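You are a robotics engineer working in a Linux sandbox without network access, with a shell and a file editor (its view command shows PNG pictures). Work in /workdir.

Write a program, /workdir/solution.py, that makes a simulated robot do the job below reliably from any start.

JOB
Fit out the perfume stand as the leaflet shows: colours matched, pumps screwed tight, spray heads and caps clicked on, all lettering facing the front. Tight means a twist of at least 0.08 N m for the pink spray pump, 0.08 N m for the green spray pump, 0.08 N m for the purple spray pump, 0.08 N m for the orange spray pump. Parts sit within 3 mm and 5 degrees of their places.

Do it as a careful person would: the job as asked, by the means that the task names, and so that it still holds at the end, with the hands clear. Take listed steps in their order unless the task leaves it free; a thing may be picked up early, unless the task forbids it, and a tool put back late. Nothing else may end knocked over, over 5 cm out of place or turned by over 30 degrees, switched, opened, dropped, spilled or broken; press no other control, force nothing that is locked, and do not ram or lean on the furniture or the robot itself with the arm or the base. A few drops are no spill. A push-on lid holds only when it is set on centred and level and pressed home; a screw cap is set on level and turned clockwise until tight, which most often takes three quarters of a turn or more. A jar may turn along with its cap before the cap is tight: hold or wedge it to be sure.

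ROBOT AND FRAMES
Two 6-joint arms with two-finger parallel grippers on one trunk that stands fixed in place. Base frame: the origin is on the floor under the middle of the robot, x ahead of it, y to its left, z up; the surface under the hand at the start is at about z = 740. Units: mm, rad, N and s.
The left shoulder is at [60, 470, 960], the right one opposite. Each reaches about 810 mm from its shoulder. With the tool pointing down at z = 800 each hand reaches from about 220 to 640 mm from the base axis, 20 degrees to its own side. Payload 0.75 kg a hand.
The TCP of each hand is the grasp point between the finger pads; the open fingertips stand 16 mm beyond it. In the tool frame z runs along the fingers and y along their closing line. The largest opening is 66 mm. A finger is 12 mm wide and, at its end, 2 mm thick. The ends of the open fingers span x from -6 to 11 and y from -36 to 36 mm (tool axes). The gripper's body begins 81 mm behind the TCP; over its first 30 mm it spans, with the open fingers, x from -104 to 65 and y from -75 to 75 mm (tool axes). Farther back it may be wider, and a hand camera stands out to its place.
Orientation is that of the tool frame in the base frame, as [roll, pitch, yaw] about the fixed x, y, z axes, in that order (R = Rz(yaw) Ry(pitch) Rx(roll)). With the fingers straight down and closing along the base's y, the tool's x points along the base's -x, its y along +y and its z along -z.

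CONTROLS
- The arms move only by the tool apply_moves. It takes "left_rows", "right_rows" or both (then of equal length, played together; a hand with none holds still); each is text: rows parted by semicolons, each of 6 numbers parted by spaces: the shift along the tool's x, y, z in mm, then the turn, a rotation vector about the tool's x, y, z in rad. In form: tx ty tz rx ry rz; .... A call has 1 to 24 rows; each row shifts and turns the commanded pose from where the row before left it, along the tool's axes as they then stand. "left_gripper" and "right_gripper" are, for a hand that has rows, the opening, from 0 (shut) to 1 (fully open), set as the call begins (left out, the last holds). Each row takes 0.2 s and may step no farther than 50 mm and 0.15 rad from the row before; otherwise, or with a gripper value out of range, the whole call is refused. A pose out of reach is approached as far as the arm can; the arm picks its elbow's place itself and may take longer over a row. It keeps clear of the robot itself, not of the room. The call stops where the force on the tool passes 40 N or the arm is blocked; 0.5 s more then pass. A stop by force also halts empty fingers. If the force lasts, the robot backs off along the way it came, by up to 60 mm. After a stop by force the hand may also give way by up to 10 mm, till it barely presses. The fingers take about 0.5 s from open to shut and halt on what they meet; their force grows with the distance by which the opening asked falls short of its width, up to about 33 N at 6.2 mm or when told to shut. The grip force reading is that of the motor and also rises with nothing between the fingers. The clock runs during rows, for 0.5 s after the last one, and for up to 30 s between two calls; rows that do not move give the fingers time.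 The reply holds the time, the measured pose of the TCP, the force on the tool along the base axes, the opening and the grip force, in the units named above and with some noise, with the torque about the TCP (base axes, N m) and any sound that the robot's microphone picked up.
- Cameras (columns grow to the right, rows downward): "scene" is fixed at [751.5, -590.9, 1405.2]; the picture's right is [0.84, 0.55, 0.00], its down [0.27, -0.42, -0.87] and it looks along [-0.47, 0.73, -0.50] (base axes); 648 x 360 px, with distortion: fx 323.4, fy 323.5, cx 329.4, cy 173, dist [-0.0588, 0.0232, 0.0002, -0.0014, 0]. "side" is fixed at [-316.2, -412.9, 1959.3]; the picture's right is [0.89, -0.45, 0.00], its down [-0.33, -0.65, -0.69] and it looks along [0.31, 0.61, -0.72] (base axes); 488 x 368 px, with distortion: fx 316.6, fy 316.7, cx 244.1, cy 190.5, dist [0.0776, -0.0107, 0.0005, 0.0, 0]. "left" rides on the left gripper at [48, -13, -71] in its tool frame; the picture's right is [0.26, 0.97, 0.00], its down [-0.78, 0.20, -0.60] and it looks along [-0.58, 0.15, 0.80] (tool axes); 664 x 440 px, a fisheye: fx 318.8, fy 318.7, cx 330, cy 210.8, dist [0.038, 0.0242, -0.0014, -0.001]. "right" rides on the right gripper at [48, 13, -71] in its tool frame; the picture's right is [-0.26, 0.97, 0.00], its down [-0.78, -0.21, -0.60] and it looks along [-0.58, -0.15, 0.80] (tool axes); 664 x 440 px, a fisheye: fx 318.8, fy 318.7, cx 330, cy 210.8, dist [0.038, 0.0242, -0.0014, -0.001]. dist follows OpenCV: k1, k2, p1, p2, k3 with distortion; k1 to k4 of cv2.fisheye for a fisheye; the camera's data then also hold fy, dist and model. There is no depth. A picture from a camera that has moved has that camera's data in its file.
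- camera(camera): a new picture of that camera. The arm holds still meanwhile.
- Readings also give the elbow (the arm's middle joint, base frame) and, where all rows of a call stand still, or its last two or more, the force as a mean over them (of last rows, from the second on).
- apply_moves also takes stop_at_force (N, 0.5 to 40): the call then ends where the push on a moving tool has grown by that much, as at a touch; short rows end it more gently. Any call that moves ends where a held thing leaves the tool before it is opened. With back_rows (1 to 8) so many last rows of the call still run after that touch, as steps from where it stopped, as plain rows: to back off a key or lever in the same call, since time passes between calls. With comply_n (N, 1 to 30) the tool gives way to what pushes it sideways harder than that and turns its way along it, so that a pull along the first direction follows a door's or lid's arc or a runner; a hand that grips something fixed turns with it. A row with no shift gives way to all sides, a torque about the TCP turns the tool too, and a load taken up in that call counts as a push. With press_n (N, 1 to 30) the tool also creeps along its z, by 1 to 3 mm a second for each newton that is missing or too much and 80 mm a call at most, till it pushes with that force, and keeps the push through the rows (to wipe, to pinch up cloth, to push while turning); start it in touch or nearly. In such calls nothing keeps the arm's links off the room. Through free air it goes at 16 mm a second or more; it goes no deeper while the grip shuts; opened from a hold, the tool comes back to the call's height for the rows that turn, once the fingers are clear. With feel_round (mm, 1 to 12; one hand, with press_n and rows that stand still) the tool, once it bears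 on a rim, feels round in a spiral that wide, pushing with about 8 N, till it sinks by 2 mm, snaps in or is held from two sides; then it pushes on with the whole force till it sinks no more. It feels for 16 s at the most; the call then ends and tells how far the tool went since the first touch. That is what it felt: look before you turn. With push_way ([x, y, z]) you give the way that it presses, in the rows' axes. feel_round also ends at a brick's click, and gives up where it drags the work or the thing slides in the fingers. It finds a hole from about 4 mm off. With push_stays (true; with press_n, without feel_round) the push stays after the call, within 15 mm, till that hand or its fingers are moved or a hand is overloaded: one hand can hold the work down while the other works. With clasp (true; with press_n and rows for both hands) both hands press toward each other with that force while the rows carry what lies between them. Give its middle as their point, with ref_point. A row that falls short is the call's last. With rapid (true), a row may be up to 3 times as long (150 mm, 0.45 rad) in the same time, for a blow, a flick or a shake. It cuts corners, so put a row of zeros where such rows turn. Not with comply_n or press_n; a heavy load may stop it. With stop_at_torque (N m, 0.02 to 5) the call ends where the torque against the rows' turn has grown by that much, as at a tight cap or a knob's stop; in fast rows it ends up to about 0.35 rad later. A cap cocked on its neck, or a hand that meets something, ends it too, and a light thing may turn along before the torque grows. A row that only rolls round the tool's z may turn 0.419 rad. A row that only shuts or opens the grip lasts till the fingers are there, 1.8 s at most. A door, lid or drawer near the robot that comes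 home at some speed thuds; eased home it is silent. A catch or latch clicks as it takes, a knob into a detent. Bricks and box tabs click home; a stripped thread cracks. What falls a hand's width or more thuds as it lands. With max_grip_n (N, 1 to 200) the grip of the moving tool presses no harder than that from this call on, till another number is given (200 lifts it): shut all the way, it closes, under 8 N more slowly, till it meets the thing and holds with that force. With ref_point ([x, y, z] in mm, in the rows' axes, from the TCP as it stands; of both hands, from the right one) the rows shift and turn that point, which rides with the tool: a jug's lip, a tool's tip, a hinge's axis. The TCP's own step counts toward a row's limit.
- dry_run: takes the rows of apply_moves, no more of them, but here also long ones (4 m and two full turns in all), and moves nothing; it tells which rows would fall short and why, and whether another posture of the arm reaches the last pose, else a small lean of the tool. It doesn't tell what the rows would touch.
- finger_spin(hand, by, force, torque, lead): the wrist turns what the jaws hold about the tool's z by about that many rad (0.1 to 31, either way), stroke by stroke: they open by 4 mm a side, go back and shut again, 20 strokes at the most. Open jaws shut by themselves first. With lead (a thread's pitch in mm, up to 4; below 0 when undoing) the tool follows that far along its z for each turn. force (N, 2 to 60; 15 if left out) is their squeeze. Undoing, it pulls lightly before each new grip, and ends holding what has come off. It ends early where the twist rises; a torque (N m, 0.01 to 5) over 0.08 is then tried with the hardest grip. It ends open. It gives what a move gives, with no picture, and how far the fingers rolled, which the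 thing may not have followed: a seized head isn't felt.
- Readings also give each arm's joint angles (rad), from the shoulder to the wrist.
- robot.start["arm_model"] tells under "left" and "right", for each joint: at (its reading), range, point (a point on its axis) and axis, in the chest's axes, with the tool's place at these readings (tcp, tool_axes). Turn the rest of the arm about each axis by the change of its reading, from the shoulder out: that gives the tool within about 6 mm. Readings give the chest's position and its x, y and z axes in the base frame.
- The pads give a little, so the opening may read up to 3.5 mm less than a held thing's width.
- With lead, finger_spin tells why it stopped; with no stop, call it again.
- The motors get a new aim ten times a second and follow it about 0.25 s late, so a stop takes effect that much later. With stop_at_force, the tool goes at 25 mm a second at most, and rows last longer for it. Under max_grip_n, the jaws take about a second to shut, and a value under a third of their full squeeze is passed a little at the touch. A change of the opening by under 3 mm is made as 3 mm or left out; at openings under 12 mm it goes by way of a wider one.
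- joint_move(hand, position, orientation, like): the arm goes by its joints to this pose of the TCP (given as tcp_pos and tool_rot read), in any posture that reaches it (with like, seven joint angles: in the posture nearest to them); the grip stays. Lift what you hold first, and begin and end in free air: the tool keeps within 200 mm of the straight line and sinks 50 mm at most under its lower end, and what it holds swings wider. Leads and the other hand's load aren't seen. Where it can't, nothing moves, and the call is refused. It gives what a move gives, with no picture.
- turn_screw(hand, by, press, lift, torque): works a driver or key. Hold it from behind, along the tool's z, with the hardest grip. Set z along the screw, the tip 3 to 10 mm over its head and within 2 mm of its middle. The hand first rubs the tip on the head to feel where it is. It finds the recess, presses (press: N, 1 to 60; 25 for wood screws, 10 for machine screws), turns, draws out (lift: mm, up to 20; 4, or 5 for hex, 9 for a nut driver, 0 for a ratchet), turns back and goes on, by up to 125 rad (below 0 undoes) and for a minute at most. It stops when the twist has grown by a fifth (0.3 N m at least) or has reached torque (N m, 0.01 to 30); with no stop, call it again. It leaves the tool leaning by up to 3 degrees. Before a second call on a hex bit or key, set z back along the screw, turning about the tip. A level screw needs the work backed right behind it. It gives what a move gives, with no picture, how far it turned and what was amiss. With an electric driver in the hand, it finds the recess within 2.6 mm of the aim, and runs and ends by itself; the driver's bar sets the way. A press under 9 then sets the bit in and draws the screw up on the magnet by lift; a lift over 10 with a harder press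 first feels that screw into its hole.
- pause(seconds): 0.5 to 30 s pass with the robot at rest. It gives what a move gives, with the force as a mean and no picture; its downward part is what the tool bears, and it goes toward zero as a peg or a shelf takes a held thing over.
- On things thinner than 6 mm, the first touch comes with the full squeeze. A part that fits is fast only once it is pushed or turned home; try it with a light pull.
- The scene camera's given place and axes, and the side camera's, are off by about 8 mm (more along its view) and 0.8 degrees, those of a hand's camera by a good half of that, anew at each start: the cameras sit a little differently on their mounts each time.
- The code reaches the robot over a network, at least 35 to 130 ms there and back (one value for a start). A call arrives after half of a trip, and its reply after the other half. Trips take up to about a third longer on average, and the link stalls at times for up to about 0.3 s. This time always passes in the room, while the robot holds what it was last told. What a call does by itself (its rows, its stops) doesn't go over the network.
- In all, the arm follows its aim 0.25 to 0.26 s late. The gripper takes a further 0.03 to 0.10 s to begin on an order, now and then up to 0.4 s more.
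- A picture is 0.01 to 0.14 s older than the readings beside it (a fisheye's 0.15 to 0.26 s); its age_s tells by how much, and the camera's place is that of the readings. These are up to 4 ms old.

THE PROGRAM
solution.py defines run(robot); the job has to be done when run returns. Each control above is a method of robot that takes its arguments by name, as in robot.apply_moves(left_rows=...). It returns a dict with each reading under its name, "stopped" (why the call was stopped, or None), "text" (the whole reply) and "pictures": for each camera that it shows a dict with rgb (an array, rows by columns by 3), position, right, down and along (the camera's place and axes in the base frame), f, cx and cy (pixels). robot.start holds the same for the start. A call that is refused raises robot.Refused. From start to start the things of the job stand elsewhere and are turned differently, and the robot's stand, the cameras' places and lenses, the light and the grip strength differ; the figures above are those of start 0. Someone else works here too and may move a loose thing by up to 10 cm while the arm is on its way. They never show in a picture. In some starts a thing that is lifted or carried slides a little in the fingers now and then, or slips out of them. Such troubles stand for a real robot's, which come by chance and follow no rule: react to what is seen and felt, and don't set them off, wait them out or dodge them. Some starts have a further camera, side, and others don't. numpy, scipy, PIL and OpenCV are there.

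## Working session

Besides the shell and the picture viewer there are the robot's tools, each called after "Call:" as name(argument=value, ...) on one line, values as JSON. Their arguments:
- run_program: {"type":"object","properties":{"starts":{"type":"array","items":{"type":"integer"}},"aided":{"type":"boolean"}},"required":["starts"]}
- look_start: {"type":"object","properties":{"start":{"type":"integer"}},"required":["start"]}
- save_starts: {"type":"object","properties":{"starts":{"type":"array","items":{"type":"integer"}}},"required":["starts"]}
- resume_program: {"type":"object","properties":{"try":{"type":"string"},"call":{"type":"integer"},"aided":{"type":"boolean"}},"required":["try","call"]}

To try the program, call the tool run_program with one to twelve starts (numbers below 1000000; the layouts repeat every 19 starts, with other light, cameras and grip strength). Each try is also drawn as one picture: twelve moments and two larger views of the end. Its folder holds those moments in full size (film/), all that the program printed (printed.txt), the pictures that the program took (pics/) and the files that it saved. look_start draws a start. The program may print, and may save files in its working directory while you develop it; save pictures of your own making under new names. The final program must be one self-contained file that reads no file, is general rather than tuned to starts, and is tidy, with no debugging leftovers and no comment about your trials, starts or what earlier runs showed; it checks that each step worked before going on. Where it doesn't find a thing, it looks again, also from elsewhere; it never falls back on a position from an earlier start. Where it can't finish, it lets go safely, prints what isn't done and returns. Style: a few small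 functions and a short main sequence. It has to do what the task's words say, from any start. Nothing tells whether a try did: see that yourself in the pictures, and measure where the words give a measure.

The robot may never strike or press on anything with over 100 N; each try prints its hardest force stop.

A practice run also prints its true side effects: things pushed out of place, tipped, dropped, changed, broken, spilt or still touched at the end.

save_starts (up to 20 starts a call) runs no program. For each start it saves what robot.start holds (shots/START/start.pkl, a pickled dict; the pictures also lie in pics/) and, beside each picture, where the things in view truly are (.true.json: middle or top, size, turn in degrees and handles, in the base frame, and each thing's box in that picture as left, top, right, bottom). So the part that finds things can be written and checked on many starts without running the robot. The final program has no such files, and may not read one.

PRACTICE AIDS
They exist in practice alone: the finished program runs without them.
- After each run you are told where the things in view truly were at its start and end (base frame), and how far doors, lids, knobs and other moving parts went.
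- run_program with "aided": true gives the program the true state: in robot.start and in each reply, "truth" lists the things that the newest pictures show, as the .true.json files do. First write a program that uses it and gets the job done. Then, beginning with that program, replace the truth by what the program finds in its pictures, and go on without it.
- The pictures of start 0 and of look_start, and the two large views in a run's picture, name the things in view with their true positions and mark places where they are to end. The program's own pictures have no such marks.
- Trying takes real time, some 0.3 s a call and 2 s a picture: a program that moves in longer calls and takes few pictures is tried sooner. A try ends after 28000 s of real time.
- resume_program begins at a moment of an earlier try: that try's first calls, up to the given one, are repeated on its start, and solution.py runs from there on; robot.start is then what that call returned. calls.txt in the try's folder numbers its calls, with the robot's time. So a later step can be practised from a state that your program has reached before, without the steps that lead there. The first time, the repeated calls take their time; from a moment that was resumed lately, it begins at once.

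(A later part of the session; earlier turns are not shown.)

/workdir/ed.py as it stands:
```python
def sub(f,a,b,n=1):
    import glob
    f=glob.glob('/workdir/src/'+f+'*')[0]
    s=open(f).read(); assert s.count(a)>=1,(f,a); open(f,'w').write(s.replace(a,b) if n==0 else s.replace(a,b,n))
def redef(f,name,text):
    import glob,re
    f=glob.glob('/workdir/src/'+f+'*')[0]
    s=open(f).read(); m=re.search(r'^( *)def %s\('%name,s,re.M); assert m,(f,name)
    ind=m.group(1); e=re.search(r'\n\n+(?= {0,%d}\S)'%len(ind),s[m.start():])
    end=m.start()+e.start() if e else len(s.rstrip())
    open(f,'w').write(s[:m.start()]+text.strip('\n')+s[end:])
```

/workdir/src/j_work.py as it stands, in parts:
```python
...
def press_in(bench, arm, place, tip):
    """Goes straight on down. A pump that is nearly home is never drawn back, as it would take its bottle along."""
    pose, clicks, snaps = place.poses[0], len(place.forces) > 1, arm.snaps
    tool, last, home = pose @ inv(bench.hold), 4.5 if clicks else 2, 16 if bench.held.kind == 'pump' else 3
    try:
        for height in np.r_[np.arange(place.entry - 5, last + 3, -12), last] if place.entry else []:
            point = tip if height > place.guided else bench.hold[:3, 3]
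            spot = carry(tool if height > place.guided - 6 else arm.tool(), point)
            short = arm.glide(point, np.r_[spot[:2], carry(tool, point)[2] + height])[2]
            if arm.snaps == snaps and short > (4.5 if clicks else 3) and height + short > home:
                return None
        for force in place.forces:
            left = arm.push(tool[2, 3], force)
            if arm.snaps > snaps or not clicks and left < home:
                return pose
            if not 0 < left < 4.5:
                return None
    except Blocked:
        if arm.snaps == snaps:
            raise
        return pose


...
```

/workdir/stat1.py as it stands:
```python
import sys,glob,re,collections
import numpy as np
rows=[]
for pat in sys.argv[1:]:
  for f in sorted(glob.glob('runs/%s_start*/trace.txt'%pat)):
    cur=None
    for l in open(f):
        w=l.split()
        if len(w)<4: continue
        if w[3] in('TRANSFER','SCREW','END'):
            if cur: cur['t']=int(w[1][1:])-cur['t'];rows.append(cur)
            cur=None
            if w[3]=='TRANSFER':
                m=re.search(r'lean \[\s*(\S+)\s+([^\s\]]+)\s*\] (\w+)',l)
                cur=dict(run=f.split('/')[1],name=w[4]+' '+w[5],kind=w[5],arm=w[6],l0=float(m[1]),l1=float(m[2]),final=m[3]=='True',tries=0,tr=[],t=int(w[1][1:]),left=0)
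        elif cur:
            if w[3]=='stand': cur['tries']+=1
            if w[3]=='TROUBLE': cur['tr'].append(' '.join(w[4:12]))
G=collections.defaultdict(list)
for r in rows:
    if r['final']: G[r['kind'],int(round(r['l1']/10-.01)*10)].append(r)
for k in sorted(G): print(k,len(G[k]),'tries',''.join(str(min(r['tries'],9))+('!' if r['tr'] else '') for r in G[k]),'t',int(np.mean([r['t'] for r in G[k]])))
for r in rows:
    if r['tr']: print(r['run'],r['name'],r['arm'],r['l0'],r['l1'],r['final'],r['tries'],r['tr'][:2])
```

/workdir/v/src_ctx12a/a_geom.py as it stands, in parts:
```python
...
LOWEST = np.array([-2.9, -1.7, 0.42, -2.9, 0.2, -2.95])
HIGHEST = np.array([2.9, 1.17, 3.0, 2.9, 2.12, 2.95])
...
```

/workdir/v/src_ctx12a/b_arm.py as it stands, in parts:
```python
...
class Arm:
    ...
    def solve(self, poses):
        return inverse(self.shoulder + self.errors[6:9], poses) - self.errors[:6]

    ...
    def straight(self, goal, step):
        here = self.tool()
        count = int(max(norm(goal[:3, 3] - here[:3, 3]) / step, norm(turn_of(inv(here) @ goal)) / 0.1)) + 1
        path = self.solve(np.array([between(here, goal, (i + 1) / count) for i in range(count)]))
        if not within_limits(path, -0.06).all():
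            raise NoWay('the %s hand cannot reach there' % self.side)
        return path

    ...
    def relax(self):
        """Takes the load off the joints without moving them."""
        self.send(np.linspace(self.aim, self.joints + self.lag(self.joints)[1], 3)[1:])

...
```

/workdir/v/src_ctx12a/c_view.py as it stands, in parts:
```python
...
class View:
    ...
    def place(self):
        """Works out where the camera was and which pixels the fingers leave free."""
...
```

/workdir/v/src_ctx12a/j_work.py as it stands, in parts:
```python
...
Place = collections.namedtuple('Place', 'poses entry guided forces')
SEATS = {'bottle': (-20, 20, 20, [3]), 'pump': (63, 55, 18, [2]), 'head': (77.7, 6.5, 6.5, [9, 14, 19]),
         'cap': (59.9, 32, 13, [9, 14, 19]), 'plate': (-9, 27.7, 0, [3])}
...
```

```bash
cd /workdir && cat src/g_plan.py src/h_bench.py
```

```text
# ---------------------------------------------------------------- room to move, and the choice of grasps

CELL, MAP_CORNER, MAP_SIZE = 2.0, np.array([-100, -900]), (550, 900)
BASE_PLATE = block(140, 800, TABLE, 833) + 38 * X
PAD = 2.0
BODY = np.array([(x, y, z) for z, xs, ys in (
    (-60, (30, 48, 66), (-22, 0, 22)), (-81, (-35, -13, 8, 30), np.linspace(-75, 75, 8)), (-84, (-104, -81, -58), (-27, 0, 27)),
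    (-111, (-35, 30), (-75, 75)), (-135, (-104, -70), (-27, 27)), (-150, (-45, 0, 45), (-45, 0, 45)), (-200, (-50, 0, 50), (-50, 0, 50)))
    for x in xs for y in ys])

# Where a part is held: height on it, depth beyond the tool point, width, spare room a side, force, and extra cost.
Handle = collections.namedtuple('Handle', 'height depth width spare force cost')
HANDLES = {'bottle': [Handle(46, 7, 32, 6, 25, 0)],
           'pump': [Handle(12, 10, 19.2, 6, 25, 0), Handle(14, 10, 19.2, 6, 25, 0.4)]
           + [Handle(height, 12, 3, 4, 15, 4) for height in (-17, -28, -41, -46)],
           'head': [Handle(8.5, 10, 12.4, 5, 25, 0), Handle(8.5, 13, 12.4, 5, 25, 2)],
           'cap': [Handle(26, 5, 26, 4, 20, 0)],
           'plate': [Handle(18.5, 12.3, 3, 4, 200, 0)]}
PLATE_ASIDE = 40


def cells(points):
    return (np.asarray(points)[..., :2] - MAP_CORNER) / CELL


def finger_points(opening):
    """Points all over both fingers, in the tool frame."""
    corners = fingers(opening)
    corners[..., 1] = np.clip(corners[..., 1], -opening / 2 - 27, opening / 2 + 27)
    shares = np.array([0, 0.08, 0.17, 0.3, 0.45, 0.65, 0.85])[:, None, None, None]
    sections = np.concatenate([corners[:, 0] + shares * (corners[:, 1] - corners[:, 0]), corners[:, 1:].swapaxes(0, 1)])
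    weights = np.array([[(1 - a) * (1 - b), (1 - a) * b, a * (1 - b), a * b] for a in np.linspace(0, 1, 4) for b in (0, 0.5, 1)])
    return (weights @ sections).reshape(-1, 3)


class Room:
    """Height maps of the things on the table, widened by margins."""

    def __init__(self, floor, solids):
        heights = np.full(MAP_SIZE, floor, np.float32)
        for corners in sorted(solids, key=lambda corners: corners[:, 2].max()):
            hull = cv2.convexHull((cells(corners)[:, ::-1] * 8).round().astype(np.int32))
            cv2.fillConvexPoly(heights, hull, float(corners[:, 2].max()), shift=3)
        self.tight, self.easy, self.wide = (
            cv2.dilate(np.maximum(heights, floor + more), cv2.getStructuringElement(cv2.MORPH_ELLIPSE, (size, size)))
            for size, more in ((3, 0), (7, 0), (15, 15)))
        self.narrow = cv2.erode(heights, cv2.getStructuringElement(cv2.MORPH_ELLIPSE, (3, 3)))

    @staticmethod
    def gap(heights, poses, points):
        """For each pose, how far its points stay above a height map."""
        spots = points @ poses[..., :3, :3].swapaxes(-1, -2) + poses[..., None, :3, 3]
        i, j = np.moveaxis(np.clip(cells(spots) + 0.5, 0, np.subtract(MAP_SIZE, 1)).astype(int), -1, 0)
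        return (spots[..., 2] - heights[i, j]).min(-1)

    def headroom(self, poses, opening, load=None, close=False):
        """How far the hand and its load could sink and still travel safely, or at least pass close by."""
        points = np.vstack([finger_points(opening)[::2], BODY] + ([] if load is None else [load]))
        return self.gap(self.easy, poses, points) - 5 if close else self.gap(self.wide, poses, points) - 15


def route(arm, goal, room, opening, load=None):
    """A joint path to a pose that keeps clear of everything, by rising and pulling in at its ends if need be."""
    ends = np.array([arm.tool(), goal])
    turns = [[q for rise, pull in ((0, 0), (25, 0), (60, 0), (30, 30), (110, 0), (60, 70), (110, 50), (160, 100), (160, 200))
              for q in [arm.solve(shift(*rise * Z + pull * unit((arm.shoulder - end[:3, 3]) * [1, 1, 0])) @ end)]
              if within_limits(q, -0.05) or not rise] for end in ends]
    ways = [np.array([arm.joints, a, b, turns[1][0]]) for a, b in itertools.product(*turns) if within_limits(turns[1][0], -0.05)]
    ways.sort(key=lambda stops: abs(np.diff(stops, axis=0)).max(1).sum())
    for close in (False, True):
        least = min(room.headroom(ends, opening, load, close).min(), 0) - 1
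        for path in map(joint_path, ways):
            steps = np.vstack([np.linspace(a, b, 4)[1:] for a, b in zip([arm.joints, *path], path)])
            if all(room.headroom(arm.tool(q), opening, load, close) >= least for q in steps):
                return path
    raise NoWay('the %s hand finds no free way' % arm.side)


def grasps_of(kind, handle):
    """Tool poses in the part's frame, from above and leaning about the closing line, and their extra costs."""
    spins = rad({'bottle': (0, 90, 180, 270), 'plate': (0, 180)}.get(kind, (90, 270)))
    leans = rad(np.r_[0, np.outer([5, 10, 15, 20, 30, 40, 50, 60, 75, 90, 100, 110, 125], [1, -1]).ravel()])
    grasps = [(frame(spin * Z, (aside, 0, handle.height + 2.5 * abs(np.sin(lean)) * (kind == 'pump')))
               @ frame((np.pi + lean) * Y) @ shift(-PAD, 0, -handle.depth),
               handle.cost + abs(lean) + 2 * lean ** 2 * (kind in ROUND))
              for spin in spins for lean in leans for aside in ((PLATE_ASIDE, -PLATE_ASIDE) if kind == 'plate' else [0])]
    return tuple(map(np.array, zip(*grasps)))


def hand_costs(arms, tools, room, opening, level, lift):
    """For each arm and tool pose, how awkward it is to come down to it. Infinite where that cannot be done."""
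    costs = np.full((len(arms), len(tools)), np.inf)
    usable = np.flatnonzero((abs(tools[:, 2, 1]) < 0.66) & (tools[:, 2, 2] < -0.35))
    usable = usable[np.any([arm.reaches(tools[usable], 0.03) for arm in arms], 0)]
    if not len(usable):
        return costs
    tools, tips = tools[usable], finger_points(opening)
    body = room.gap(room.wide, tools, BODY)
    free = (room.gap(room.narrow, tools, tips) > 0.5) & (body > -2) & ((tools[:, 2, :3] @ tips.T).min(1) + tools[:, 2, 3] > level)
    cost = 2 * np.arccos(-tools[:, 2, 2].clip(-1, 1)) + 8 * abs(tools[:, 2, 1]) + np.maximum(8 - body, 0) / 3
    cost += 1.5 * (room.gap(room.easy, tools, tips) < 0.5) + 10 * (room.gap(room.tight, tools, tips) < 0.5)
    hovers = tools.copy()
    hovers[:, 2, 3] += np.maximum(-room.headroom(tools, opening), lift)
    for row, arm in zip(costs, arms):
        joints = np.array([arm.solve(tools), arm.solve(hovers)])
        margins = np.minimum(joints - LOWEST, HIGHEST - joints).min(0)
        strain = (np.clip(1 - margins / 0.35, 0, 1) ** 2).sum(1) + 0.1 * abs(joints[0, :, 5])
        strain += 2 * np.clip(1.3 - joints[0, :, 2], 0, 1) ** 2
        row[usable] = np.where(free & (margins > 0.03).all(1), cost + 2 * strain, np.inf)
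    return costs


def first_leg(costs, start, goal, rests):
    """The hand and grasp (as an index) and the place to carry a part to: the goal, else a rest on the way to it."""
    places, table, here, rest_table = [goal], costs(goal)[None], costs(start), None
    best = np.inf, None, None
    for _ in range(4):
        i, grasp = np.unravel_index(np.argmin(table + here), table.shape)
        if table[i, grasp] + here[grasp] < best[0]:
            best = table[i, grasp] + here[grasp], grasp, places[i]
        if best[0] < 8 or not rests:
            break
        rest_table = np.array([costs(place) for place in rests]) if rest_table is None else rest_table
        places, table = rests, rest_table + (rest_table + table.min(0)).min(1, keepdims=True) + 4
    note('plan', round(best[0], 1))
    return best[1:]


# ---------------------------------------------------------------- the bench: moving about and looking

def down(heading=0.0, pitch=0.0, roll=0.0, at=(0, 0, 0)):
    """A pose with the fingers down and the camera looking along the heading."""
    return frame(heading * Z, at) @ frame(-pitch * Y) @ frame(roll * X) @ frame(np.pi * Y)


def gaze(point, distance, heading, pitch, roll=0.0):
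    """A tool pose from which the camera sees a point clear of the fingers."""
    return down(heading, pitch, roll, point) @ shift(0.24 * distance - 48, 0, 71 - distance)


def leaning(arm, point, angle):
    """A turn about a point that tips a hand above it back towards the shoulder."""
    return frame(rad(angle) * np.cross(unit((point - arm.shoulder) * [1, 1, 0]), Z), point)


class Bench:
    """The arms and all that is known about the things on the table."""

    def __init__(self, robot):
        self.arms = [Arm(robot, side) for side in ('left', 'right')]
        self.parts = {(kind, colour): Part(kind, colour) for kind in STEPS[:4] for colour in COLOURS}
        self.parts['plate', 'gold'] = Part('plate', 'gold')
        self.stand, self.fixtures, self.views, self.holes, self.holder, self.bare = None, [BASE_PLATE], [], [], [], []
        self.floor, self.out, self.upsets = TABLE + 85, set(self.arms), 0
        self.held, self.hold, self.slid = None, None, False

    def solids(self, *without):
        return [solid for part in self.parts.values() if part not in without for solid in part.solids()]

    def furniture(self):
        return self.fixtures + ([] if self.stand is None else [carry(self.stand, block(120, 42.5, -30, 0))])

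    def room(self, *without):
        return Room(self.floor, self.furniture() + self.solids(self.held, *without))

    def load(self):
        return None if self.held is None else carry(self.hold, self.held.corners[::5])

    def ready_for(self, part):
        """Tells whether all is in place that goes in before a part."""
        return part.kind not in ROUND or self.parts[STEPS[STEPS.index(part.kind) - 1], part.colour].done()

    def shift_stand(self, pose):
        """Takes a new pose of the stand, and moves what is in it along."""
        for part in self.parts.values():
            if part.fitted:
                part.pose = pose @ inv(self.stand) @ part.pose
        self.stand = pose

    def park(self, arm):
        if arm in self.out:
            arm.follow(route(arm, down(at=(290, 500 * arm.sign, 1020)), self.room(), arm.opening, self.load()))
            self.out.remove(arm)

    def move(self, arm, goal, opening=None, rest=0):
        """Takes a hand to a pose, with the other one out of its way."""
        for other in self.out - {arm}:
            self.park(other)
        self.out.add(arm)
        path = route(arm, goal, self.room(), max(arm.opening, opening or 0), self.load())
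        last = path[-2] if len(path) > 1 else arm.joints
        path = [*path[:-1], (last + 3 * path[-1]) / 4, path[-1]]
        arm.follow(path, rest, **({} if opening is None else {arm.side + '_gripper': opening / OPEN}))

    def clearance(self, tool, opening, least):
        """How far above a pose the hand is clear of everything."""
        return max(least, -float(self.room().headroom(tool, opening, self.load())))

    def rise(self, arm, least=20):
        """Lifts a hand straight up until it is clear, or as far as it reaches."""
        tool = arm.tool()
        goals = [shift(z=up) @ tool for up in np.linspace(self.clearance(tool, arm.opening, least), 0, 9)]
        arm.line(next((goal for goal in goals if arm.reaches(goal, -0.04)), tool), 10)

    def usable(self, arm, poses):
        """Those of some poses that a hand can safely take."""
        poses = np.array(poses)
        poses = poses[arm.reaches(poses, 0.04)]
        return poses[self.room().headroom(poses, OPEN if self.held is None else arm.opening, self.load()) > 0]

    def look(self, arm, poses):
        """A picture from the first of these poses that the hand can get to, or None."""
        for pose in self.usable(arm, poses)[:4]:
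            try:
                self.move(arm, pose, OPEN if self.held is None else None, rest=2)
            except NoWay:
                continue
            return self.picture(arm)

    def picture(self, arm):
        view = View(arm)
        view.load = [] if self.held is None else [carry(arm.tool() @ self.hold, corners) for corners, _ in self.held.pieces]
        return view

    def share_seen(self, arm, tool, points):
        """The share of some points that a hand's camera would see from a pose, with the fingers open."""
        view = next(view for view in self.views if view.arm is arm)
        return (view.labels_at(view.lens(carry(inv(tool @ arm.mount()), points))) != LABEL['hidden']).mean()

    def look_along(self, arm, tool, points=None):
        """Two pictures of the place that a tool pose aims at, from its left and its right, with some points in sight."""
        inward, views = unit((arm.shoulder - tool[:3, 3]) * [1, 1, 0]), []
        for side in (1, -1):
            poses = [shift(*up * Z + pull * inward) @ tool @ shift(-ahead, side * aside, -back)
                     for pull in (0, 25, 60) for back in (55, 75, 100, 130) for aside, ahead, up in SIDE_STEPS]
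            if points is not None:
                poses.sort(key=lambda pose: -min(round(5 * self.share_seen(arm, pose, points) - 0.3), 5))
            views.append(self.look(arm, poses))
        if not any(views):
            raise NoWay('the %s hand cannot look there' % arm.side)
        return [view for view in views if view]

    def circle(self, arm, centre, stations):
        """Pictures of a place from many sides. A station is a turn, a pitch, a roll and a distance."""
        bearing = np.arctan2(*(centre - arm.shoulder)[1::-1])
        views = [self.look(arm, [leaning(arm, centre, lean) @ gaze((0, 0, 0), distance + more, bearing + rad(turn), rad(pitch), rad(roll))
                                 for more in (0, 30, 60, 120) for lean in range(0, 50, 5)]) for turn, pitch, roll, distance in stations]
        return [view for view in views if view]

    def overview(self, arm, height):
        """Pictures of this arm's half of the table."""
        views = [self.look(arm, [down(rad(heading) * arm.sign, rad(pitch), 0, (x, y * arm.sign, height))])
                 for x, y, pitch, heading in OVERVIEW]
        return [view for view in views if view]

    def nearest_arm(self, point):
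        return min(self.arms, key=lambda arm: norm(arm.shoulder - point))


SIDE_STEPS = ((28, 15, 0), (28, 15, 25), (28, 0, 20), (28, -15, 0), (10, 30, 10), (10, -10, 0), (15, 0, 45))
OVERVIEW = ((230, 400, 0, 0), (390, 390, 12, 10), (390, 220, 12, 0), (230, 230, 0, 0), (230, 60, 0, 0), (360, 50, 12, -15))
STATIONS = ((0, 0, 0, 290), (60, 0, 0, 230), (100, 0, 20, 250), (45, 30, 0, 270),
            (0, 35, 0, 300), (-45, 25, 0, 260), (-100, 0, -20, 250), (-60, 0, 0, 230))


def calibrate_on_stand(bench):
    """Finds the stand and calibrates both arms on it."""
    for height in (1000, 1060):
        bench.views = [view for arm in bench.arms for view in bench.overview(arm, height)]
        sightings = [found for found in map(spot_stand, bench.views) if found]
        if sightings:
            break
    else:
        raise Trouble('the stand is not to be seen')
    bench.stand = max(sightings, key=lambda found: found[1][1].hits().sum())[0]
    stand_marks = [edges for _, marks in sightings for edges in marks]
    finger_marks = [finger_edges(view) for view in bench.views]
    bench.stand = calibrate(bench.arms, bench.stand, stand_marks, finger_marks)
    for arm in bench.arms[::-1]:
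        for view in bench.circle(arm, bench.stand[:3, 3], STATIONS):
            bench.views.append(view)
            found = spot_stand(view, bench.stand) or spot_stand(view)
            stand_marks += found[1] if found else []
        bench.stand = calibrate(bench.arms, bench.stand, stand_marks, finger_marks)
    for view in bench.views:
        view.place()
    for arm in bench.arms:
        arm.white = white_of([view for view in bench.views if view.arm is arm], bench.stand)


def add_holders(bench):
    """The pumps' rack and the plate's holder, which lie under those parts."""
    pumps = [bench.parts['pump', colour].pose for colour in COLOURS]
    bench.holes = [np.r_[pose[:2, 3], RACK_TOP] for pose in pumps if pose is not None and pose[2, 2] > 0.9]
    if len(bench.holes) > 1:
        a, b = max(itertools.combinations(bench.holes, 2), key=lambda pair: norm(pair[0] - pair[1]))
        rack = frame(np.arctan2(*(b - a)[1::-1]) * Z, (a + b) / 2 * [1, 1, 0])
        bench.fixtures.append(carry(rack, block(157 - norm(b - a) / 2, 15, TABLE, RACK_TOP)))
    if bench.parts['plate', 'gold'].pose is not None:
        bench.holder = bench.parts['plate', 'gold'].alike()
        bench.fixtures.append(carry(bench.holder[0], block(66, 9, -9, 9)))


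def survey(bench):
    """Finds everything on the table."""
    calibrate_on_stand(bench)
    bench.fixtures += find_leaflet(bench.views)
    bench.bare = bare_table(bench.views)
    identify(bench, bench.views, list(bench.parts.values()))
    search(bench)
    add_holders(bench)
    bench.floor = TABLE
```

```bash
cd /workdir && cat src/a_geom.py src/i_watch.py; cat ed.py tr.sh build.sh
```

```text
"""Fits out the perfume stand: bottles, pumps, spray heads, caps and the name plate."""
import collections
import copy
import itertools

import cv2
import numpy as np
from scipy.spatial import ConvexHull, cKDTree
from scipy.spatial.transform import Rotation

inv, norm, rad = np.linalg.inv, np.linalg.norm, np.radians
X, Y, Z = np.eye(3)


# ---------------------------------------------------------------- geometry

def frame(turn=(0, 0, 0), at=(0, 0, 0)):
    """A 4 x 4 pose from a rotation (vector or matrix) and a position."""
    turn, pose = np.asarray(turn, float), np.eye(4)
    pose[:3, :3] = turn if turn.ndim == 2 else cv2.Rodrigues(turn)[0]
    pose[:3, 3] = at
    return pose


def shift(x=0, y=0, z=0):
    return frame(at=(x, y, z))


def turn_of(pose):
    return Rotation.from_matrix(pose[:3, :3]).as_rotvec()


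def carry(pose, points):
    return np.asarray(points, float) @ pose[:3, :3].T + pose[:3, 3]


def unit(v):
    return v / (norm(v, axis=-1, keepdims=True) + 1e-12)


def wrap(angle):
    return (angle + np.pi) % (2 * np.pi) - np.pi


def yaw_of(pose):
    return np.arctan2(pose[1, 0], pose[0, 0])


def between(a, b, share):
    """The pose that lies this share of the way from a to b."""
    pose = a @ frame(share * turn_of(inv(a) @ b))
    pose[:3, 3] = a[:3, 3] + share * (b[:3, 3] - a[:3, 3])
    return pose


# ---------------------------------------------------------------- arm kinematics

UPPER, CRANK, FOREARM, HAND = 300.0, 59.55, 300.0, 199.8
LOWEST = np.array([-2.9, -1.7, 0.42, -2.9, 0.2, -2.95])
HIGHEST = np.array([2.9, 1.17, 3.0, 2.9, 2.12, 2.95])


def forward(shoulder, q):
    return (frame(q[0] * Z, shoulder) @ frame(q[1] * Y) @ frame(q[2] * Y, (CRANK, 0, UPPER))
            @ frame(q[3] * Z) @ frame(q[4] * Y, (0, 0, FOREARM)) @ frame(q[5] * Z) @ shift(z=HAND))


def inverse(shoulder, poses):
    """Joint angles (elbow up, wrist bent down) for one or many tool poses. Out of reach, the arm is straight."""
    axes = poses[..., :3, :3]
    x, y, z = np.moveaxis(poses[..., :3, 3] - HAND * axes[..., 2] - shoulder, -1, 0)
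    out, link, crank = np.hypot(x, y), np.hypot(UPPER, CRANK), np.arctan2(CRANK, UPPER)
    bend = np.arccos(np.clip((out ** 2 + z ** 2 - link ** 2 - FOREARM ** 2) / (2 * link * FOREARM), -1, 1))
    waist = np.arctan2(y, x)
    lean = np.arctan2(out, z) - np.arctan2(FOREARM * np.sin(bend), link + FOREARM * np.cos(bend))
    cw, sw, cp, sp = np.cos(waist), np.sin(waist), np.cos(lean + bend), np.sin(lean + bend)
    forearm = np.stack([np.stack([cw * cp, sw * cp, -sp], -1), np.stack([-sw, cw, 0 * cw], -1),
                        np.stack([cw * sp, sw * sp, cp], -1)], -2)
    w = forearm @ axes
    return np.stack([waist, lean - crank, bend + crank, np.arctan2(w[..., 1, 2], w[..., 0, 2]),
                     np.arccos(np.clip(w[..., 2, 2], -1, 1)), np.arctan2(w[..., 2, 1], -w[..., 2, 0])], -1)


# ---------------------------------------------------------------- keeping track of the things

def identify(bench, views, parts, low=WORKSPACE[0], high=WORKSPACE[1]):
    """Looks for parts in pictures, and tells which way round they are."""
    known = {None: [solid for solid in bench.fixtures if solid[:, 2].max() > RACK_TOP + 1]}
    for part in bench.parts.values():
        known.setdefault(part.colour, []).extend([] if part in parts else part.solids())
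    find_parts(views, parts, known, low, high)
    for part in parts:
        if part.pose is not None:
            turn_right_way(views, part, bench.solids(part))
            part.last, part.inspected = part.middle(), False
        note('identify', part.name, None if part.pose is None else (part.pose[:3, 3], part.pose[:3, 2]), part.evidence)


def search(bench, wanted=None):
    """Looks for each lost part from several sides: where it was last, or by its like, and then all over the table."""
    for part in bench.parts.values():
        if part.pose is None and (part is wanted or not part.searches):
            part.searches += 1
            like = [other.last for other in bench.parts.values() if other.kind == part.kind and other.last is not None]
            centre = np.r_[(np.mean(like or [bench.stand[:3, 3]], 0) if part.last is None else part.last)[:2], STAND_TOP]
            views = bench.circle(bench.nearest_arm(centre), centre, np.roll(STATIONS, part.searches, 0)[[0, 1, 3, 4, 6]])
            identify(bench, views, [part], centre - 160, centre + 160)
            if part.pose is None:
                views += [view for arm in bench.arms for view in bench.overview(arm, 1040 - 13 * (part.searches % 6))]
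                identify(bench, views, [part])


def lose(part, why):
    part.pose, part.fitted = None, False
    raise Trouble('the %s %s' % (part.name, why))


def look_at(bench, part, pose):
    """A picture that shows where a pose has a part's mark, as squarely as a hand can manage; or None."""
    points, facing, room, options = carry(pose, part.mark.points), pose[:3, :3] @ part.mark.facing, bench.room(part), []
    spot = points.mean(0)
    points = np.vstack([spot + 12 * RING[::4], spot + 1.3 * (points[::3] - spot)])
    for bearing, out, up in itertools.product(rad(np.arange(0, 360, 30)), (70, 120, 170), (130, 190)):
        eye = spot + up * Z - out * np.array([np.cos(bearing), np.sin(bearing), 0])
        sharpness = unit(eye - spot) @ facing / norm(eye - spot)
        if sharpness > 0.0012 and room.gap(room.tight, np.eye(4), np.linspace(spot, eye, 30)[1:]) > 0:
            for arm, turn, lean in itertools.product(bench.arms, rad([0, -45, 45]), (0, 20, 40)):
                tool = leaning(arm, eye, lean) @ down(bearing + turn) @ shift(*-arm.mount()[:3, 3])
                if arm.reaches(tool, 0.04) and bench.share_seen(arm, tool, points) == 1:
                    options.append((sharpness * (1 if arm in bench.out else 0.6) - 1e-5 * lean, arm, tool))
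    options.sort(key=lambda option: -option[0])
    for arm in dict.fromkeys(arm for _, arm, _ in options):
        view = bench.look(arm, [tool for _, other, tool in options if other is arm])
        if view:
            return view


def inspect(bench, part):
    """Looks at a part from more sides while it is not clear which way round it is."""
    tried = []
    while not part.inspected:
        rivals = [pose for pose, evidence in zip(part.alike(), part.evidence) if evidence > part.evidence[0] - 0.7]
        untried = [pose for pose in rivals if not any(np.allclose(pose, other, atol=0.1) for other in tried)]
        part.inspected = len(rivals) == 1 or not untried
        if not part.inspected:
            tried.append(untried[0])
            view = look_at(bench, part, untried[0])
            turn_right_way([view] if view else [], part, bench.solids(part))
            note('inspect', part.name, bool(view), part.evidence)


def notice_moves(bench, views):
    """Marks as lost the loose parts in whose places the pictures show nothing."""
    for part in bench.parts.values():
        if part.pose is not None and not part.fitted and part is not bench.held:
            points = part.middle() + 0.6 * (carry(part.pose, part.body[::5]) - part.middle())
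            near = [view.past(in_front(view, part, bench.furniture())) for view in views
                    if norm(view.eye[:3, 3] - part.middle()) < 300]
            counts = votes(near, points).sum(1) / len(points)
            if counts[LABEL['wood']] + counts[LABEL['grey']] > 1.5 and counts[LABEL[part.colour]] < 0.02:
                note('gone', part.name, counts)
                part.pose = None


def locate(bench, part, views):
    """Measures a loose part in close pictures."""
    others = [view.past(in_front(view, part, bench.solids(part))) for view in views]
    pose, _ = refine(others, part, part.pose)
    note('locate', part.name, pose[:3, 3] - part.pose[:3, 3], np.degrees(turn_of(pose @ inv(part.pose))), resemblance(others, part, pose))
    if resemblance(others, part, pose) < 0.7:
        lose(part, 'is not where it was')
    part.pose = pose
    part.last = part.middle()
    notice_moves(bench, views)


def measure_hold(bench, views):
    """Measures how the held part sits between the fingers. Gives how far it has moved there: infinite if it is not found."""
    part, before, downward = bench.held, bench.hold, unit(views[0].arm.tool()[2, :3] * [-1, 0, -1])
    if views[0].opening < part.handle.width - 3 and not bench.slid:
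        bench.slid, bench.hold = True, shift(*(part.handle.height / 2 + 2) * downward) @ before
        raise Trouble('the %s has slid to the fingertips' % part.name)
    if bench.slid or part.kind == 'plate':  # The camera sees the plate edge-on, which tells less than the grasp does.
        return 0
    alike = bench.solids(*[other for other in bench.parts.values() if other.colour != part.colour or other is part])
    in_hand = [view.past(alike) for view in views]
    for view in in_hand:
        view.eye = view.arm.mount()
    axes, fits = frame(np.column_stack([np.cross(Y, downward), Y, downward]), (PAD, 0, part.handle.depth)), []
    for drop, tilt in itertools.product((0, 4, 8), rad([0, -12, 12])):
        pose, edges, _ = fit(part_edges(in_hand, part.colour, part.pieces), axes @ frame(tilt * Y, drop * Z) @ inv(axes) @ before,
                             [0.01, 0.04, 0.01, 0.7, 0.4, 2], (10, 6, 4, 2, 2), axes)
        fits.append((share_found(edges, 15) - 0.1 * bool(fits), pose, in_sight(edges)))
        if fits[0][0] > 0.6:
            break
    share, pose, _ = max(fits, key=lambda found: found[0])
    note('hold', part.name, (inv(axes) @ pose @ inv(before) @ axes)[:3, 3], np.degrees(turn_of(inv(axes) @ pose @ inv(before) @ axes)), np.round([f[0] for f in fits], 2), fits[0][2], views[0].opening)
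    bench.hold = pose if share > 0.4 else before
    for view in views:
        view.load = [carry(view.arm.tool(view.joints) @ bench.hold, corners) for corners, _ in part.pieces]
    if share < 0.33 and fits[0][2] > 20:
        return np.inf
    return norm(carry(before, part.corners) - carry(bench.hold, part.corners), axis=1).max()


def stack_of(bench, colour):
    """The parts of a colour that are in the stand, from the bottom up."""
    return [part for part in bench.parts.values() if part.colour == colour and part.fitted]


def stack_edges(bench, views, colour):
    """The outline of a bottle in its pocket and of what is on it, in the frame of the stand."""
    stack = stack_of(bench, colour)
    bottle, pieces = stack[0], [(block(15.9, 15.9, 20, 58.2, 1.3), True)] + (stack[0].pieces[1:] if len(stack) == 1 else [])
    for part in stack[1:]:
        height = carry(inv(bottle.pose), part.pose[:3, 3])[2]
        pieces = [piece for piece in pieces if piece[0][:, 2].min() < height - 3] + [(c + height * Z, paint) for c, paint in part.top]
    clear = [view.past(view.load + in_front(view, bottle, bench.solids(bench.held, *stack))) for view in views]
    return part_edges(clear, colour, [(carry(POCKET[colour], corners), paint) for corners, paint in pieces])


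def fit_stand(bench, views, guess):
    """Fits the stand with its bottles, and then its own edges where those leave them in sight. Gives its pose and the edges."""
    solids = [carry(guess @ inv(bench.stand), solid) if part.fitted else solid
              for part in bench.parts.values() if part is not bench.held for solid in part.solids()]
    own = stand_edges([view.past(solids + view.load) for view in views])
    models = [own] + [stack_edges(bench, views, colour) for colour in COLOURS if stack_of(bench, colour)]
    pose = fit(lambda *trial: [edges for model in models for edges in model(*trial)],
               guess, [0.002, 0.002, 0.04, 4, 4, 1.5], (12, 8, 5, 3))[0]
    return fit(own, pose, [0.002, 0.002, 0.01, 1, 1, 1], (2, 2))[:2]


def measure_stand(bench, views):
    """Measures the stand in close pictures. Tells whether it is still about where it was."""
    pose, edges = fit_stand(bench, views, bench.stand)
    note('stand', pose[:3, 3] - bench.stand[:3, 3], np.degrees(turn_of(pose @ inv(bench.stand))), share_found(edges), sum(e.free.sum() for e in edges))
    if in_sight(edges) > 40 and share_found(edges) < 0.35:
        find_stand_again(bench)
        return False
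    bench.shift_stand(frame(yaw_of(pose) * Z, pose[:3, 3]))
    return True


def find_stand_again(bench):
    """Looks for the stand round its last place. Gives the pictures."""
    centre, arm = bench.stand[:3, 3], next(iter(bench.out))
    views = bench.circle(arm if bench.held else bench.nearest_arm(centre), centre, STATIONS[::2])
    guesses = [bench.stand] + [guess for view in views
                               for guess in stand_guesses(view, centre, 120, yaw_of(bench.stand) + rad(np.arange(-45, 46, 5)))[:3]]
    fits = [fit_stand(bench, views, guess) for guess in guesses]
    pose, edges = max(fits, key=lambda found: sum(marks.hits().sum() for marks in found[1]))
    note('stand again', pose[:3, 3] - centre, share_found(edges))
    if share_found(edges) > 0.4:
        bench.shift_stand(frame(yaw_of(pose) * Z, pose[:3, 3]))
    return views


def measure_stack(bench, views, colour):
    """Fits a bottle in the stand, with what is on it, to pictures. Tells whether the top part is there, or None if it is hidden."""
    stack = stack_of(bench, colour)
    stand, edges, _ = fit(stack_edges(bench, views, colour), bench.stand, [0.002, 0.002, 0.02, 1.5, 1.5, 1], (8, 6, 4, 3, 2, 2),
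                          bench.stand @ POCKET[colour])
    change = stand @ POCKET[colour] @ inv(stack[0].pose)
    top = [marks for marks in edges if marks.points[:, 2].min() > (inv(stand) @ change @ stack[-1].pose)[2, 3] - 0.1]
    note('stack', stack[-1].name, (change @ stack[0].pose - stack[0].pose)[:3, 3], share_found(edges), share_found(top), sum(e.free.sum() for e in top))
    for part in stack if len(views) == 2 else []:
        part.pose = change @ part.pose
    return bool(share_found(top) > 0.25) if in_sight(top) > 12 else None


def confirm_stack(bench, views, colour):
    """Measures a stack. Its top part counts as lost if it is not locked on and further pictures do not show it either."""
    top = stack_of(bench, colour)[-1]
    if measure_stack(bench, views, colour) is False:
        if not measure_stack(bench, find_stand_again(bench), colour) and (top.kind == 'bottle' or not top.done()):
            lose(top, 'is not in its seat')


def check_plate(bench, plate):
    """A name plate whose upper edge slopes rests on the stand with one end, and counts as loose again."""
    view = look_at(bench, plate, plate.pose)
    views = [view] if view else bench.circle(bench.nearest_arm(plate.middle()), plate.middle(), STATIONS[1::2])
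    counts = votes(views, carry(plate.pose, patch(range(-50, 51, 4), (13, 16, 19), 0))).sum(1)
    if counts[LABEL['gold']] + counts[LABEL['wood']] < 0.25 * counts[:-1].sum():
        lose(plate, 'is not in its slot')
    band = patch(range(-50, 51), np.arange(13, 38, 0.5), 0).reshape(101, -1, 3)

    def sharpness(slope):
        profiles = [np.log(view.from_above(carry(plate.pose @ frame(slope * Y), band))[0] + 10).mean(0) for view in views]
        return sum((np.diff(profile, axis=0) ** 2).sum() for profile in profiles)

    slope = max((0, 0.08, -0.08), key=sharpness)
    note('plate', len(views), counts / counts.sum(), [10 * sharpness(s) for s in (0, 0.08, -0.08)])
    plate.pose, plate.fitted = plate.pose @ frame(slope * Y, (-75 * slope, 0, 60 * abs(slope))), not slope
def sub(f,a,b,n=1):
    import glob
    f=glob.glob('/workdir/src/'+f+'*')[0]
    s=open(f).read(); assert s.count(a)>=1,(f,a); open(f,'w').write(s.replace(a,b) if n==0 else s.replace(a,b,n))
def redef(f,name,text):
    import glob,re
    f=glob.glob('/workdir/src/'+f+'*')[0]
    s=open(f).read(); m=re.search(r'^( *)def %s\('%name,s,re.M); assert m,(f,name)
    ind=m.group(1); e=re.search(r'\n\n+(?= {0,%d}\S)'%len(ind),s[m.start():])
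    end=m.start()+e.start() if e else len(s.rstrip())
    open(f,'w').write(s[:m.start()]+text.strip('\n')+s[end:])
#!/bin/sh
# tr.sh run from to [n]
awk "/$2/{f=1} f{print} /$3/{if(f&&n++)exit}" /workdir/runs/$1/trace.txt | grep -v " lead " | cut -c1-170 | awk '{ $2=""; print }' | sed 's/  */ /g' | head -${4:-60}
#!/bin/sh
# build.sh final | dev [extra files]
cd /workdir
if [ "$1" = final ]; then cat src/*.py | grep -v -E '^\s*(note\(|DBG\.)' > solution.py
else shift; cat src/*.py exp/log.py "$@" > solution.py; fi
python -m py_compile solution.py && wc -l solution.py
```

```bash
cd /workdir && . ./env.sh && cp -r src v/src_ctx13a && cat > e1.py <<'E'
from ed import *
sub('j_',"[9, 13]","[9, 14, 19]",0)
sub('j_',"""            if not 0 < left < 4.5:
                return None
    except Blocked:
        if arm.snaps == snaps:
            raise
        return pose
""","""            if not -5 < left < 4.5:
                break
    except Blocked:
        if arm.snaps == snaps:
            raise
    arm.relax()
    return pose if arm.snaps > snaps else None
""")
sub('j_',"""            if arm.snaps == snaps and short > (4.5 if clicks else 3) and height + short > home:
                return None
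        for force in place.forces:
""","""            if arm.snaps == snaps and short > (4.5 if clicks else 3) and height + short > home:
                forces = []
                break
        for force in forces:
""")
sub('j_',"pose, clicks, snaps = place.poses[0], len(place.forces) > 1, arm.snaps","pose, forces, clicks, snaps = place.poses[0], place.forces, len(place.forces) > 1, arm.snaps")
redef('b_','within_limits','''
def overreach(q):
    """How far joint angles lie beyond their limits."""
    return np.maximum(LOWEST - q, q - HIGHEST).max(-1)


def within_limits(q, margin=0.0):
    return overreach(q) < -margin
''')
sub('b_',"        if not within_limits(path, -0.06).all():","        if overreach(path).max() > max(0.06, overreach(self.solve(here)) + 0.02):")
E
python e1.py; sed -n '/^def press_in/,/^def slot_in/p' src/j_work.py; timeout 100 python stat1.py 024 | cut -c1-220 | head -120
```

```text
def press_in(bench, arm, place, tip):
    """Goes straight on down. A pump that is nearly home is never drawn back, as it would take its bottle along."""
    pose, forces, clicks, snaps = place.poses[0], place.forces, len(place.forces) > 1, arm.snaps
    tool, last, home = pose @ inv(bench.hold), 4.5 if clicks else 2, 16 if bench.held.kind == 'pump' else 3
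    try:
        for height in np.r_[np.arange(place.entry - 5, last + 3, -12), last] if place.entry else []:
            point = tip if height > place.guided else bench.hold[:3, 3]
            spot = carry(tool if height > place.guided - 6 else arm.tool(), point)
            short = arm.glide(point, np.r_[spot[:2], carry(tool, point)[2] + height])[2]
            if arm.snaps == snaps and short > (4.5 if clicks else 3) and height + short > home:
                forces = []
                break
        for force in forces:
            left = arm.push(tool[2, 3], force)
            if arm.snaps > snaps or not clicks and left < home:
                return pose
            if not -5 < left < 4.5:
                break
    except Blocked:
        if arm.snaps == snaps:
            raise
    arm.relax()
    return pose if arm.snaps > snaps else None


def slot_in(bench, arm, place):
('bottle', 0) 31 tries 1111111212211111111112411311113 t 44
('bottle', 10) 7 tries 10!21111 t 49
('bottle', 20) 2 tries 12 t 50
('bottle', 30) 3 tries 411 t 59
('bottle', 40) 3 tries 121 t 52
('bottle', 50) 4 tries 5!311 t 59
('cap', 0) 20 tries 210!111111115!0!1111112 t 43
('cap', 10) 6 tries 111111 t 37
('cap', 20) 4 tries 3!111 t 121
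('cap', 30) 5 tries 12121 t 44
('cap', 40) 4 tries 3111 t 52
('cap', 50) 7 tries 1112!3!12 t 78
('cap', 60) 1 tries 5! t 127
('head', 0) 29 tries 11111111113!0!1111!3!0!10!111111111 t 39
('head', 10) 6 tries 111111 t 36
('head', 20) 8 tries 11111111 t 33
('head', 30) 5 tries 11111 t 44
('head', 40) 2 tries 12! t 97
('head', 60) 1 tries 1 t 43
('plate', 0) 7 tries 11111!1!1 t 63
('plate', 10) 4 tries 1111 t 54
('plate', 20) 1 tries 1 t 63
('pump', 0) 19 tries 1111111112111111111 t 40
('pump', 10) 7 tries 1111111 t 40
('pump', 20) 5 tries 11211 t 45
('pump', 30) 7 tries 1111111 t 42
('pump', 40) 6 tries 111121 t 46
('pump', 50) 3 tries 222 t 66
('pump', 60) 1 tries 1 t 50
024_start152 green cap right 19.98 20.03 True 3 ['the right hand finds no free way', 'the right arm was stopped in row 3']
024_start153 green pump right 0.01 0.0 False 0 ['the green pump does not go into its']
024_start154 pink bottle right 15.54 15.0 True 0 ['the right arm was stopped in row 12']
024_start154 green bottle left 40.8 50.0 True 5 ['the green bottle does not go into its']
024_start155 purple cap right 0.02 0.01 True 0 ['the purple cap is not where it was']
024_start157 pink head right 39.99 40.02 True 2 ['the right hand cannot reach there', 'the right hand cannot reach there']
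024_start158 pink head right 5.01 4.95 True 3 ['the pink head has slid to the fingertips']
024_start158 pink head left 4.14 4.98 True 0 ['the left hand did not get to its']
024_start158 pink head left 5.83 4.98 True 1 ['the pink head does not go into its']
024_start158 pink head left 5.2 4.95 True 3 ['the pink head does not go into its']
024_start158 pink head left 6.78 4.95 True 0 ['the pink head is not where it was']
024_start160 purple bottle right 39.27 50.0 False 0 ['the purple bottle is not where it was']
024_start160 pink cap left 0.75 0.04 True 5 ['the pink cap does not go into its']
024_start160 pink cap left 1.63 0.01 True 0 ['the pink cap is not where it was']
024_start160 pink cap left 39.91 50.0 True 2 ['the pink cap does not go into its']
024_start160 pink cap left 41.79 50.01 True 3 ['the left arm was stopped in row 2', 'the pink cap cannot be carried to its']
024_start161 pink head left 0.39 0.03 True 0 ['the pink head is not where it was']
024_start168 purple cap right 29.88 59.97 True 5 ['the purple cap does not go into its']
024_start170 gold plate left 15.01 4.0 True 1 ['the left arm was stopped in row 3', 'the gold plate does not go into its']
024_start170 gold plate left 15.01 4.0 True 1 ['the left arm was stopped in row 3', 'the gold plate does not go into its']
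```

```bash
cd /workdir && awk '/TRANSFER pink head/{f=1} f{print} /TRANSFER pink cap|TRANSFER green cap/{if(f)exit}' runs/024_start158/trace.txt | grep -v -E " (lead|glide|stand|plan) " | cut -c1-190 | sed 's/  */ /g' | grep -v -E "(green|purple|orange)" | head -90
```

```text
c473 t751 v99 TRANSFER pink head right lean [5.01 4.95] True [351.87 27.61 828.02]
c477 t758 v101 locate pink head [-3.44 -0.89 0.56] [0. 0. 0.41] 1.90
c482 t765 v101 grip 12.20 24.50
c488 t778 v103 hold pink head [-0.01 0.2 1.39] [ 0. -0.05 -0. ] [0.79] 57 12.20
c488 t778 v103 stack pink pump [0.94 0.25 0.91] 0.74 0.77 35
c490 t780 v104 hold pink head [ 0.01 0.01 -0.02] [0.02 0.26 0. ] [0.75] 20 12.20
c496 t786 v104 push 9 3.76 (3.30 8.50 17.50) 0
c497 t788 v104 push 13 -2.84 (11.10 17.30 19.10) 0
c503 t794 v106 hold pink head [-0.33 -0.02 -1.83] [0.09 0.73 0.01] [0.5 0.21 0.38 0.25 0.13 0.04 0.07 0.07 0.08] 52 11.80
c503 t794 v106 stack pink pump [-0.43 -0.16 0.05] 0.70 0.97 34
c505 t796 v107 hold pink head [-0.05 0.09 0.29] [ 0.03 0.16 -0. ] [0.59 0.16 0.42 0.35 0.17 0.49 0.1 0.13 0.11] 22 11.80
c510 t802 v107 push 9 5.09 (1.00 1.30 19.50) 0
c516 t808 v109 hold pink head [-0.19 0.17 -0.64] [ 0.05 0.73 -0. ] [0.52 0.42 0.46 0.45 0.17 0.46 0.05 0.05 0.08] 52 11.80
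c516 t808 v109 stack pink pump [0.58 0.63 0.28] 0.73 0.94 34
c518 t810 v110 hold pink head [-0.01 0.09 0.07] [ 0.02 0.33 -0. ] [ 0.58 0.36 0.49 0.42 0.09 0.52 0.04 0.04 -0.04] 24 11.80
c523 t816 v110 push 9 3.43 (0.10 -1.80 15.10) 0
c524 t818 v110 push 13 -2.94 (7.10 9.30 16.40) 0
c530 t825 v112 TROUBLE the pink head has slid to the fingertips 
c539 t839 v113 push 2 -2.74 (2.10 4.50 3.50) 0
c542 t843 v113 TRANSFER pink head left lean [4.14 4.98] True [352.81 28.35 829.59]
c547 t855 v115 locate pink head [ 2.36 3.59 -1.23] [-0. 0. -2.15] 1.54
c568 t878 v115 TROUBLE the left hand did not get to its place 
c581 t900 v117 grip 11.80 25.00
c593 t916 v120 TEXT None heard: snap
c593 t916 v120 push 9 -1.59 (5.30 7.70 15.10) 1
c606 t934 v122 grip 12.20 23.90
c618 t950 v125 TEXT None heard: snap
c618 t950 v125 push 9 -2.30 (3.40 4.80 12.30) 2
c630 t967 v127 grip 11.80 25.10
c642 t981 v130 TEXT None heard: snap
c642 t981 v130 push 9 -1.71 (5.00 5.60 16.00) 3
c645 t985 v130 TRANSFER pink head left lean [5.83 4.98] True [352.85 28.33 829.38]
c650 t996 v132 locate pink head [1.63 1.76 1.73] [-0. 0. -0.8] 1.42
c656 t1004 v132 grip 11.80 26.10
c661 t1011 v134 hold pink head [-0.46 -0.23 -2.79] [-0.02 0.21 0. ] [ 0.08 -0.03 -0.03 -0. -0.1 -0.04 -0.1 -0.1 -0.1 ] 62 11.80
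c661 t1011 v134 stack pink pump [-0.76 -0.28 -0.61] 0.57 0.59 37
c663 t1013 v135 hold pink head [-0.22 0.04 -1.78] [-0. -0.05 0. ] [ 0.17 0.06 0.16 -0.1 -0.1 -0.1 -0.1 -0.1 -0.1 ] 29 11.80
c665 t1014 v136 hold pink head [-0.26 -0.01 -1.79] [-0. -0.05 0. ] [ 0.16 0.06 0.11 -0.1 -0.1 -0.1 -0.1 -0.1 -0.1 ] 31 11.80
c670 t1020 v136 push 9 1.52 (1.20 -1.70 16.10) 0
c671 t1022 v136 push 13 1.44 (5.10 -7.40 18.40) 0
c677 t1028 v138 hold pink head [-0.45 -0.18 -2.65] [-0.01 0.06 0.01] [ 0.05 -0.07 -0.03 -0.1 -0.1 -0.1 -0.1 -0.1 -0.1 ] 61 11.50
c677 t1028 v138 TROUBLE the pink head does not go into its seat 
c682 t1034 v139 hold pink head [0.1 0.03 0.58] [ 0. -0.01 -0. ] [ 0. -0.1 -0.1 -0.1 -0.1 -0.1 -0.1 -0.1 -0.1] 30 11.50
c684 t1035 v140 hold pink head [0.1 0.02 0.59] [-0. 0. 0.] [ 0. -0.07 -0.1 -0.07 -0.07 -0.1 -0.07 -0.1 -0.1 ] 31 11.50
c688 t1039 v140 push 2 -2.06 (-1.50 4.20 8.30) 0
c691 t1043 v140 TRANSFER pink head left lean [5.2 4.95] True [352.62 27.69 828.97]
c695 t1050 v142 locate pink head [-4.57 2.24 2.2 ] [-0. -0. 1.01] 1.58
c700 t1057 v142 grip 12.20 22.70
c705 t1063 v144 hold pink head [ 0.19 0.07 -1.02] [0.05 0.36 0.01] [0.66] 64 12.20
c705 t1063 v144 stack pink pump [-0.23 0.29 -0.61] 0.43 0.41 37
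c707 t1065 v145 hold pink head [ 0.41 -0.03 -0.56] [ 0.05 0.8 -0. ] [0.88] 25 12.20
c712 t1071 v145 push 9 4.56 (3.40 -5.80 20.50) 0
c718 t1076 v147 hold pink head [ 0.55 -0.12 -3.33] [-0.27 3.24 0. ] [0.89] 64 11.80
c718 t1076 v147 stack pink pump [0.36 0.12 0.6 ] 0.70 0.61 38
c720 t1078 v148 hold pink head [ 0.25 -0.03 -0.13] [-0.09 0.75 0. ] [0.97] 32 11.80
c725 t1084 v148 push 9 2.77 (2.70 -4.40 19.80) 0
c726 t1086 v148 push 13 1.97 (4.90 -8.10 20.40) 0
c732 t1092 v150 hold pink head [-1.28 0.53 -2.09] [ -0.04 -16.44 0.05] [ 0.23 0.37 0.17 0.01 -0. -0.01 0.01 0. 0.02] 60 11.40
c732 t1092 v150 stack pink pump [ 0.55 -0.17 -0.59] 0.61 0.52 44
c734 t1094 v151 hold pink head [-0.39 -0.28 -0.87] [-0.04 0.15 -0.03] [ 0.24 0.2 0.18 0.04 -0. -0.07 0.08 0.08 0.07] 29 11.40
c736 t1095 v152 hold pink head [-0.46 -0.39 -0.85] [-0.06 0.21 -0.04] [0.27 0.23 0.13 0.03 0.03 0.03 0.11 0.11 0.03] 30 11.40
c741 t1101 v152 push 9 2.14 (4.60 -6.20 16.50) 0
c742 t1103 v152 push 13 1.98 (0.10 -0.30 17.70) 0
c748 t1108 v154 hold pink head [-0.98 -0.51 -0.63] [-0.01 -0.76 -0.05] [ 0.27 0.25 0.15 -0.08 -0.03 0.14 -0.01 -0.02 -0.01] 60 11.40
c748 t1108 v154 TROUBLE the pink head does not go into its seat 
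c753 t1114 v155 hold pink head [-0.64 0.05 -2.86] [ 0.05 -0.18 0.01] [ 0.3 0.19 0.26 -0.07 -0.07 0.1 -0.02 -0.02 -0.05] 33 11.40
c755 t1115 v156 hold pink head [-0.54 0.17 -3.3 ] [0.07 0.13 0.02] [ 0.53 0.19 0.46 -0.04 -0.07 0.07 -0.05 -0.04 -0.04] 34 11.40
c760 t1121 v156 push 2 7.94 (-17.80 17.50 28.60) 0
c763 t1125 v156 TRANSFER pink head left lean [6.78 4.95] True [353.29 28.27 828.98]
c767 t1129 v158 locate pink head [ 0.44 -2.49 0.05] [0. 0. 0.48] 0.12
c767 t1129 v158 TROUBLE the pink head is not where it was 
c781 t1154 v163 identify pink head ([425.36 62.21 748.13] [-0.51 0.86 0. ]) [ 0. -0.18]
c784 t1163 v164 inspect pink head True [ 0.71 -0.18]
c784 t1163 v164 TRANSFER pink head left lean [29.97 59.96] True [353.29 28.27 828.98]
c789 t1175 v166 locate pink head [ 0.88 -0.21 -1.14] [0.05 0.05 0.71] 1.98
c794 t1183 v166 grip 12.20 24.20
c800 t1193 v168 hold pink head [-0.62 -0.12 -0.15] [ 0.02 -1.33 -0. ] [0.67] 43 12.20
c800 t1193 v168 stack pink pump [ 0.16 -0.64 0.04] 0.88 0.86 73
c802 t1195 v169 hold pink head [-0.71 -0.08 -0.75] [-0.01 -1.65 -0. ] [0.91] 33 12.20
c808 t1202 v169 TEXT None heard: snap
c808 t1202 v169 push 9 1.18 (-4.50 4.60 18.40) 1
c811 t1206 v169 TRANSFER pink cap right lean [5.01 4.99] True [353.18 27.69 810.03]
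```

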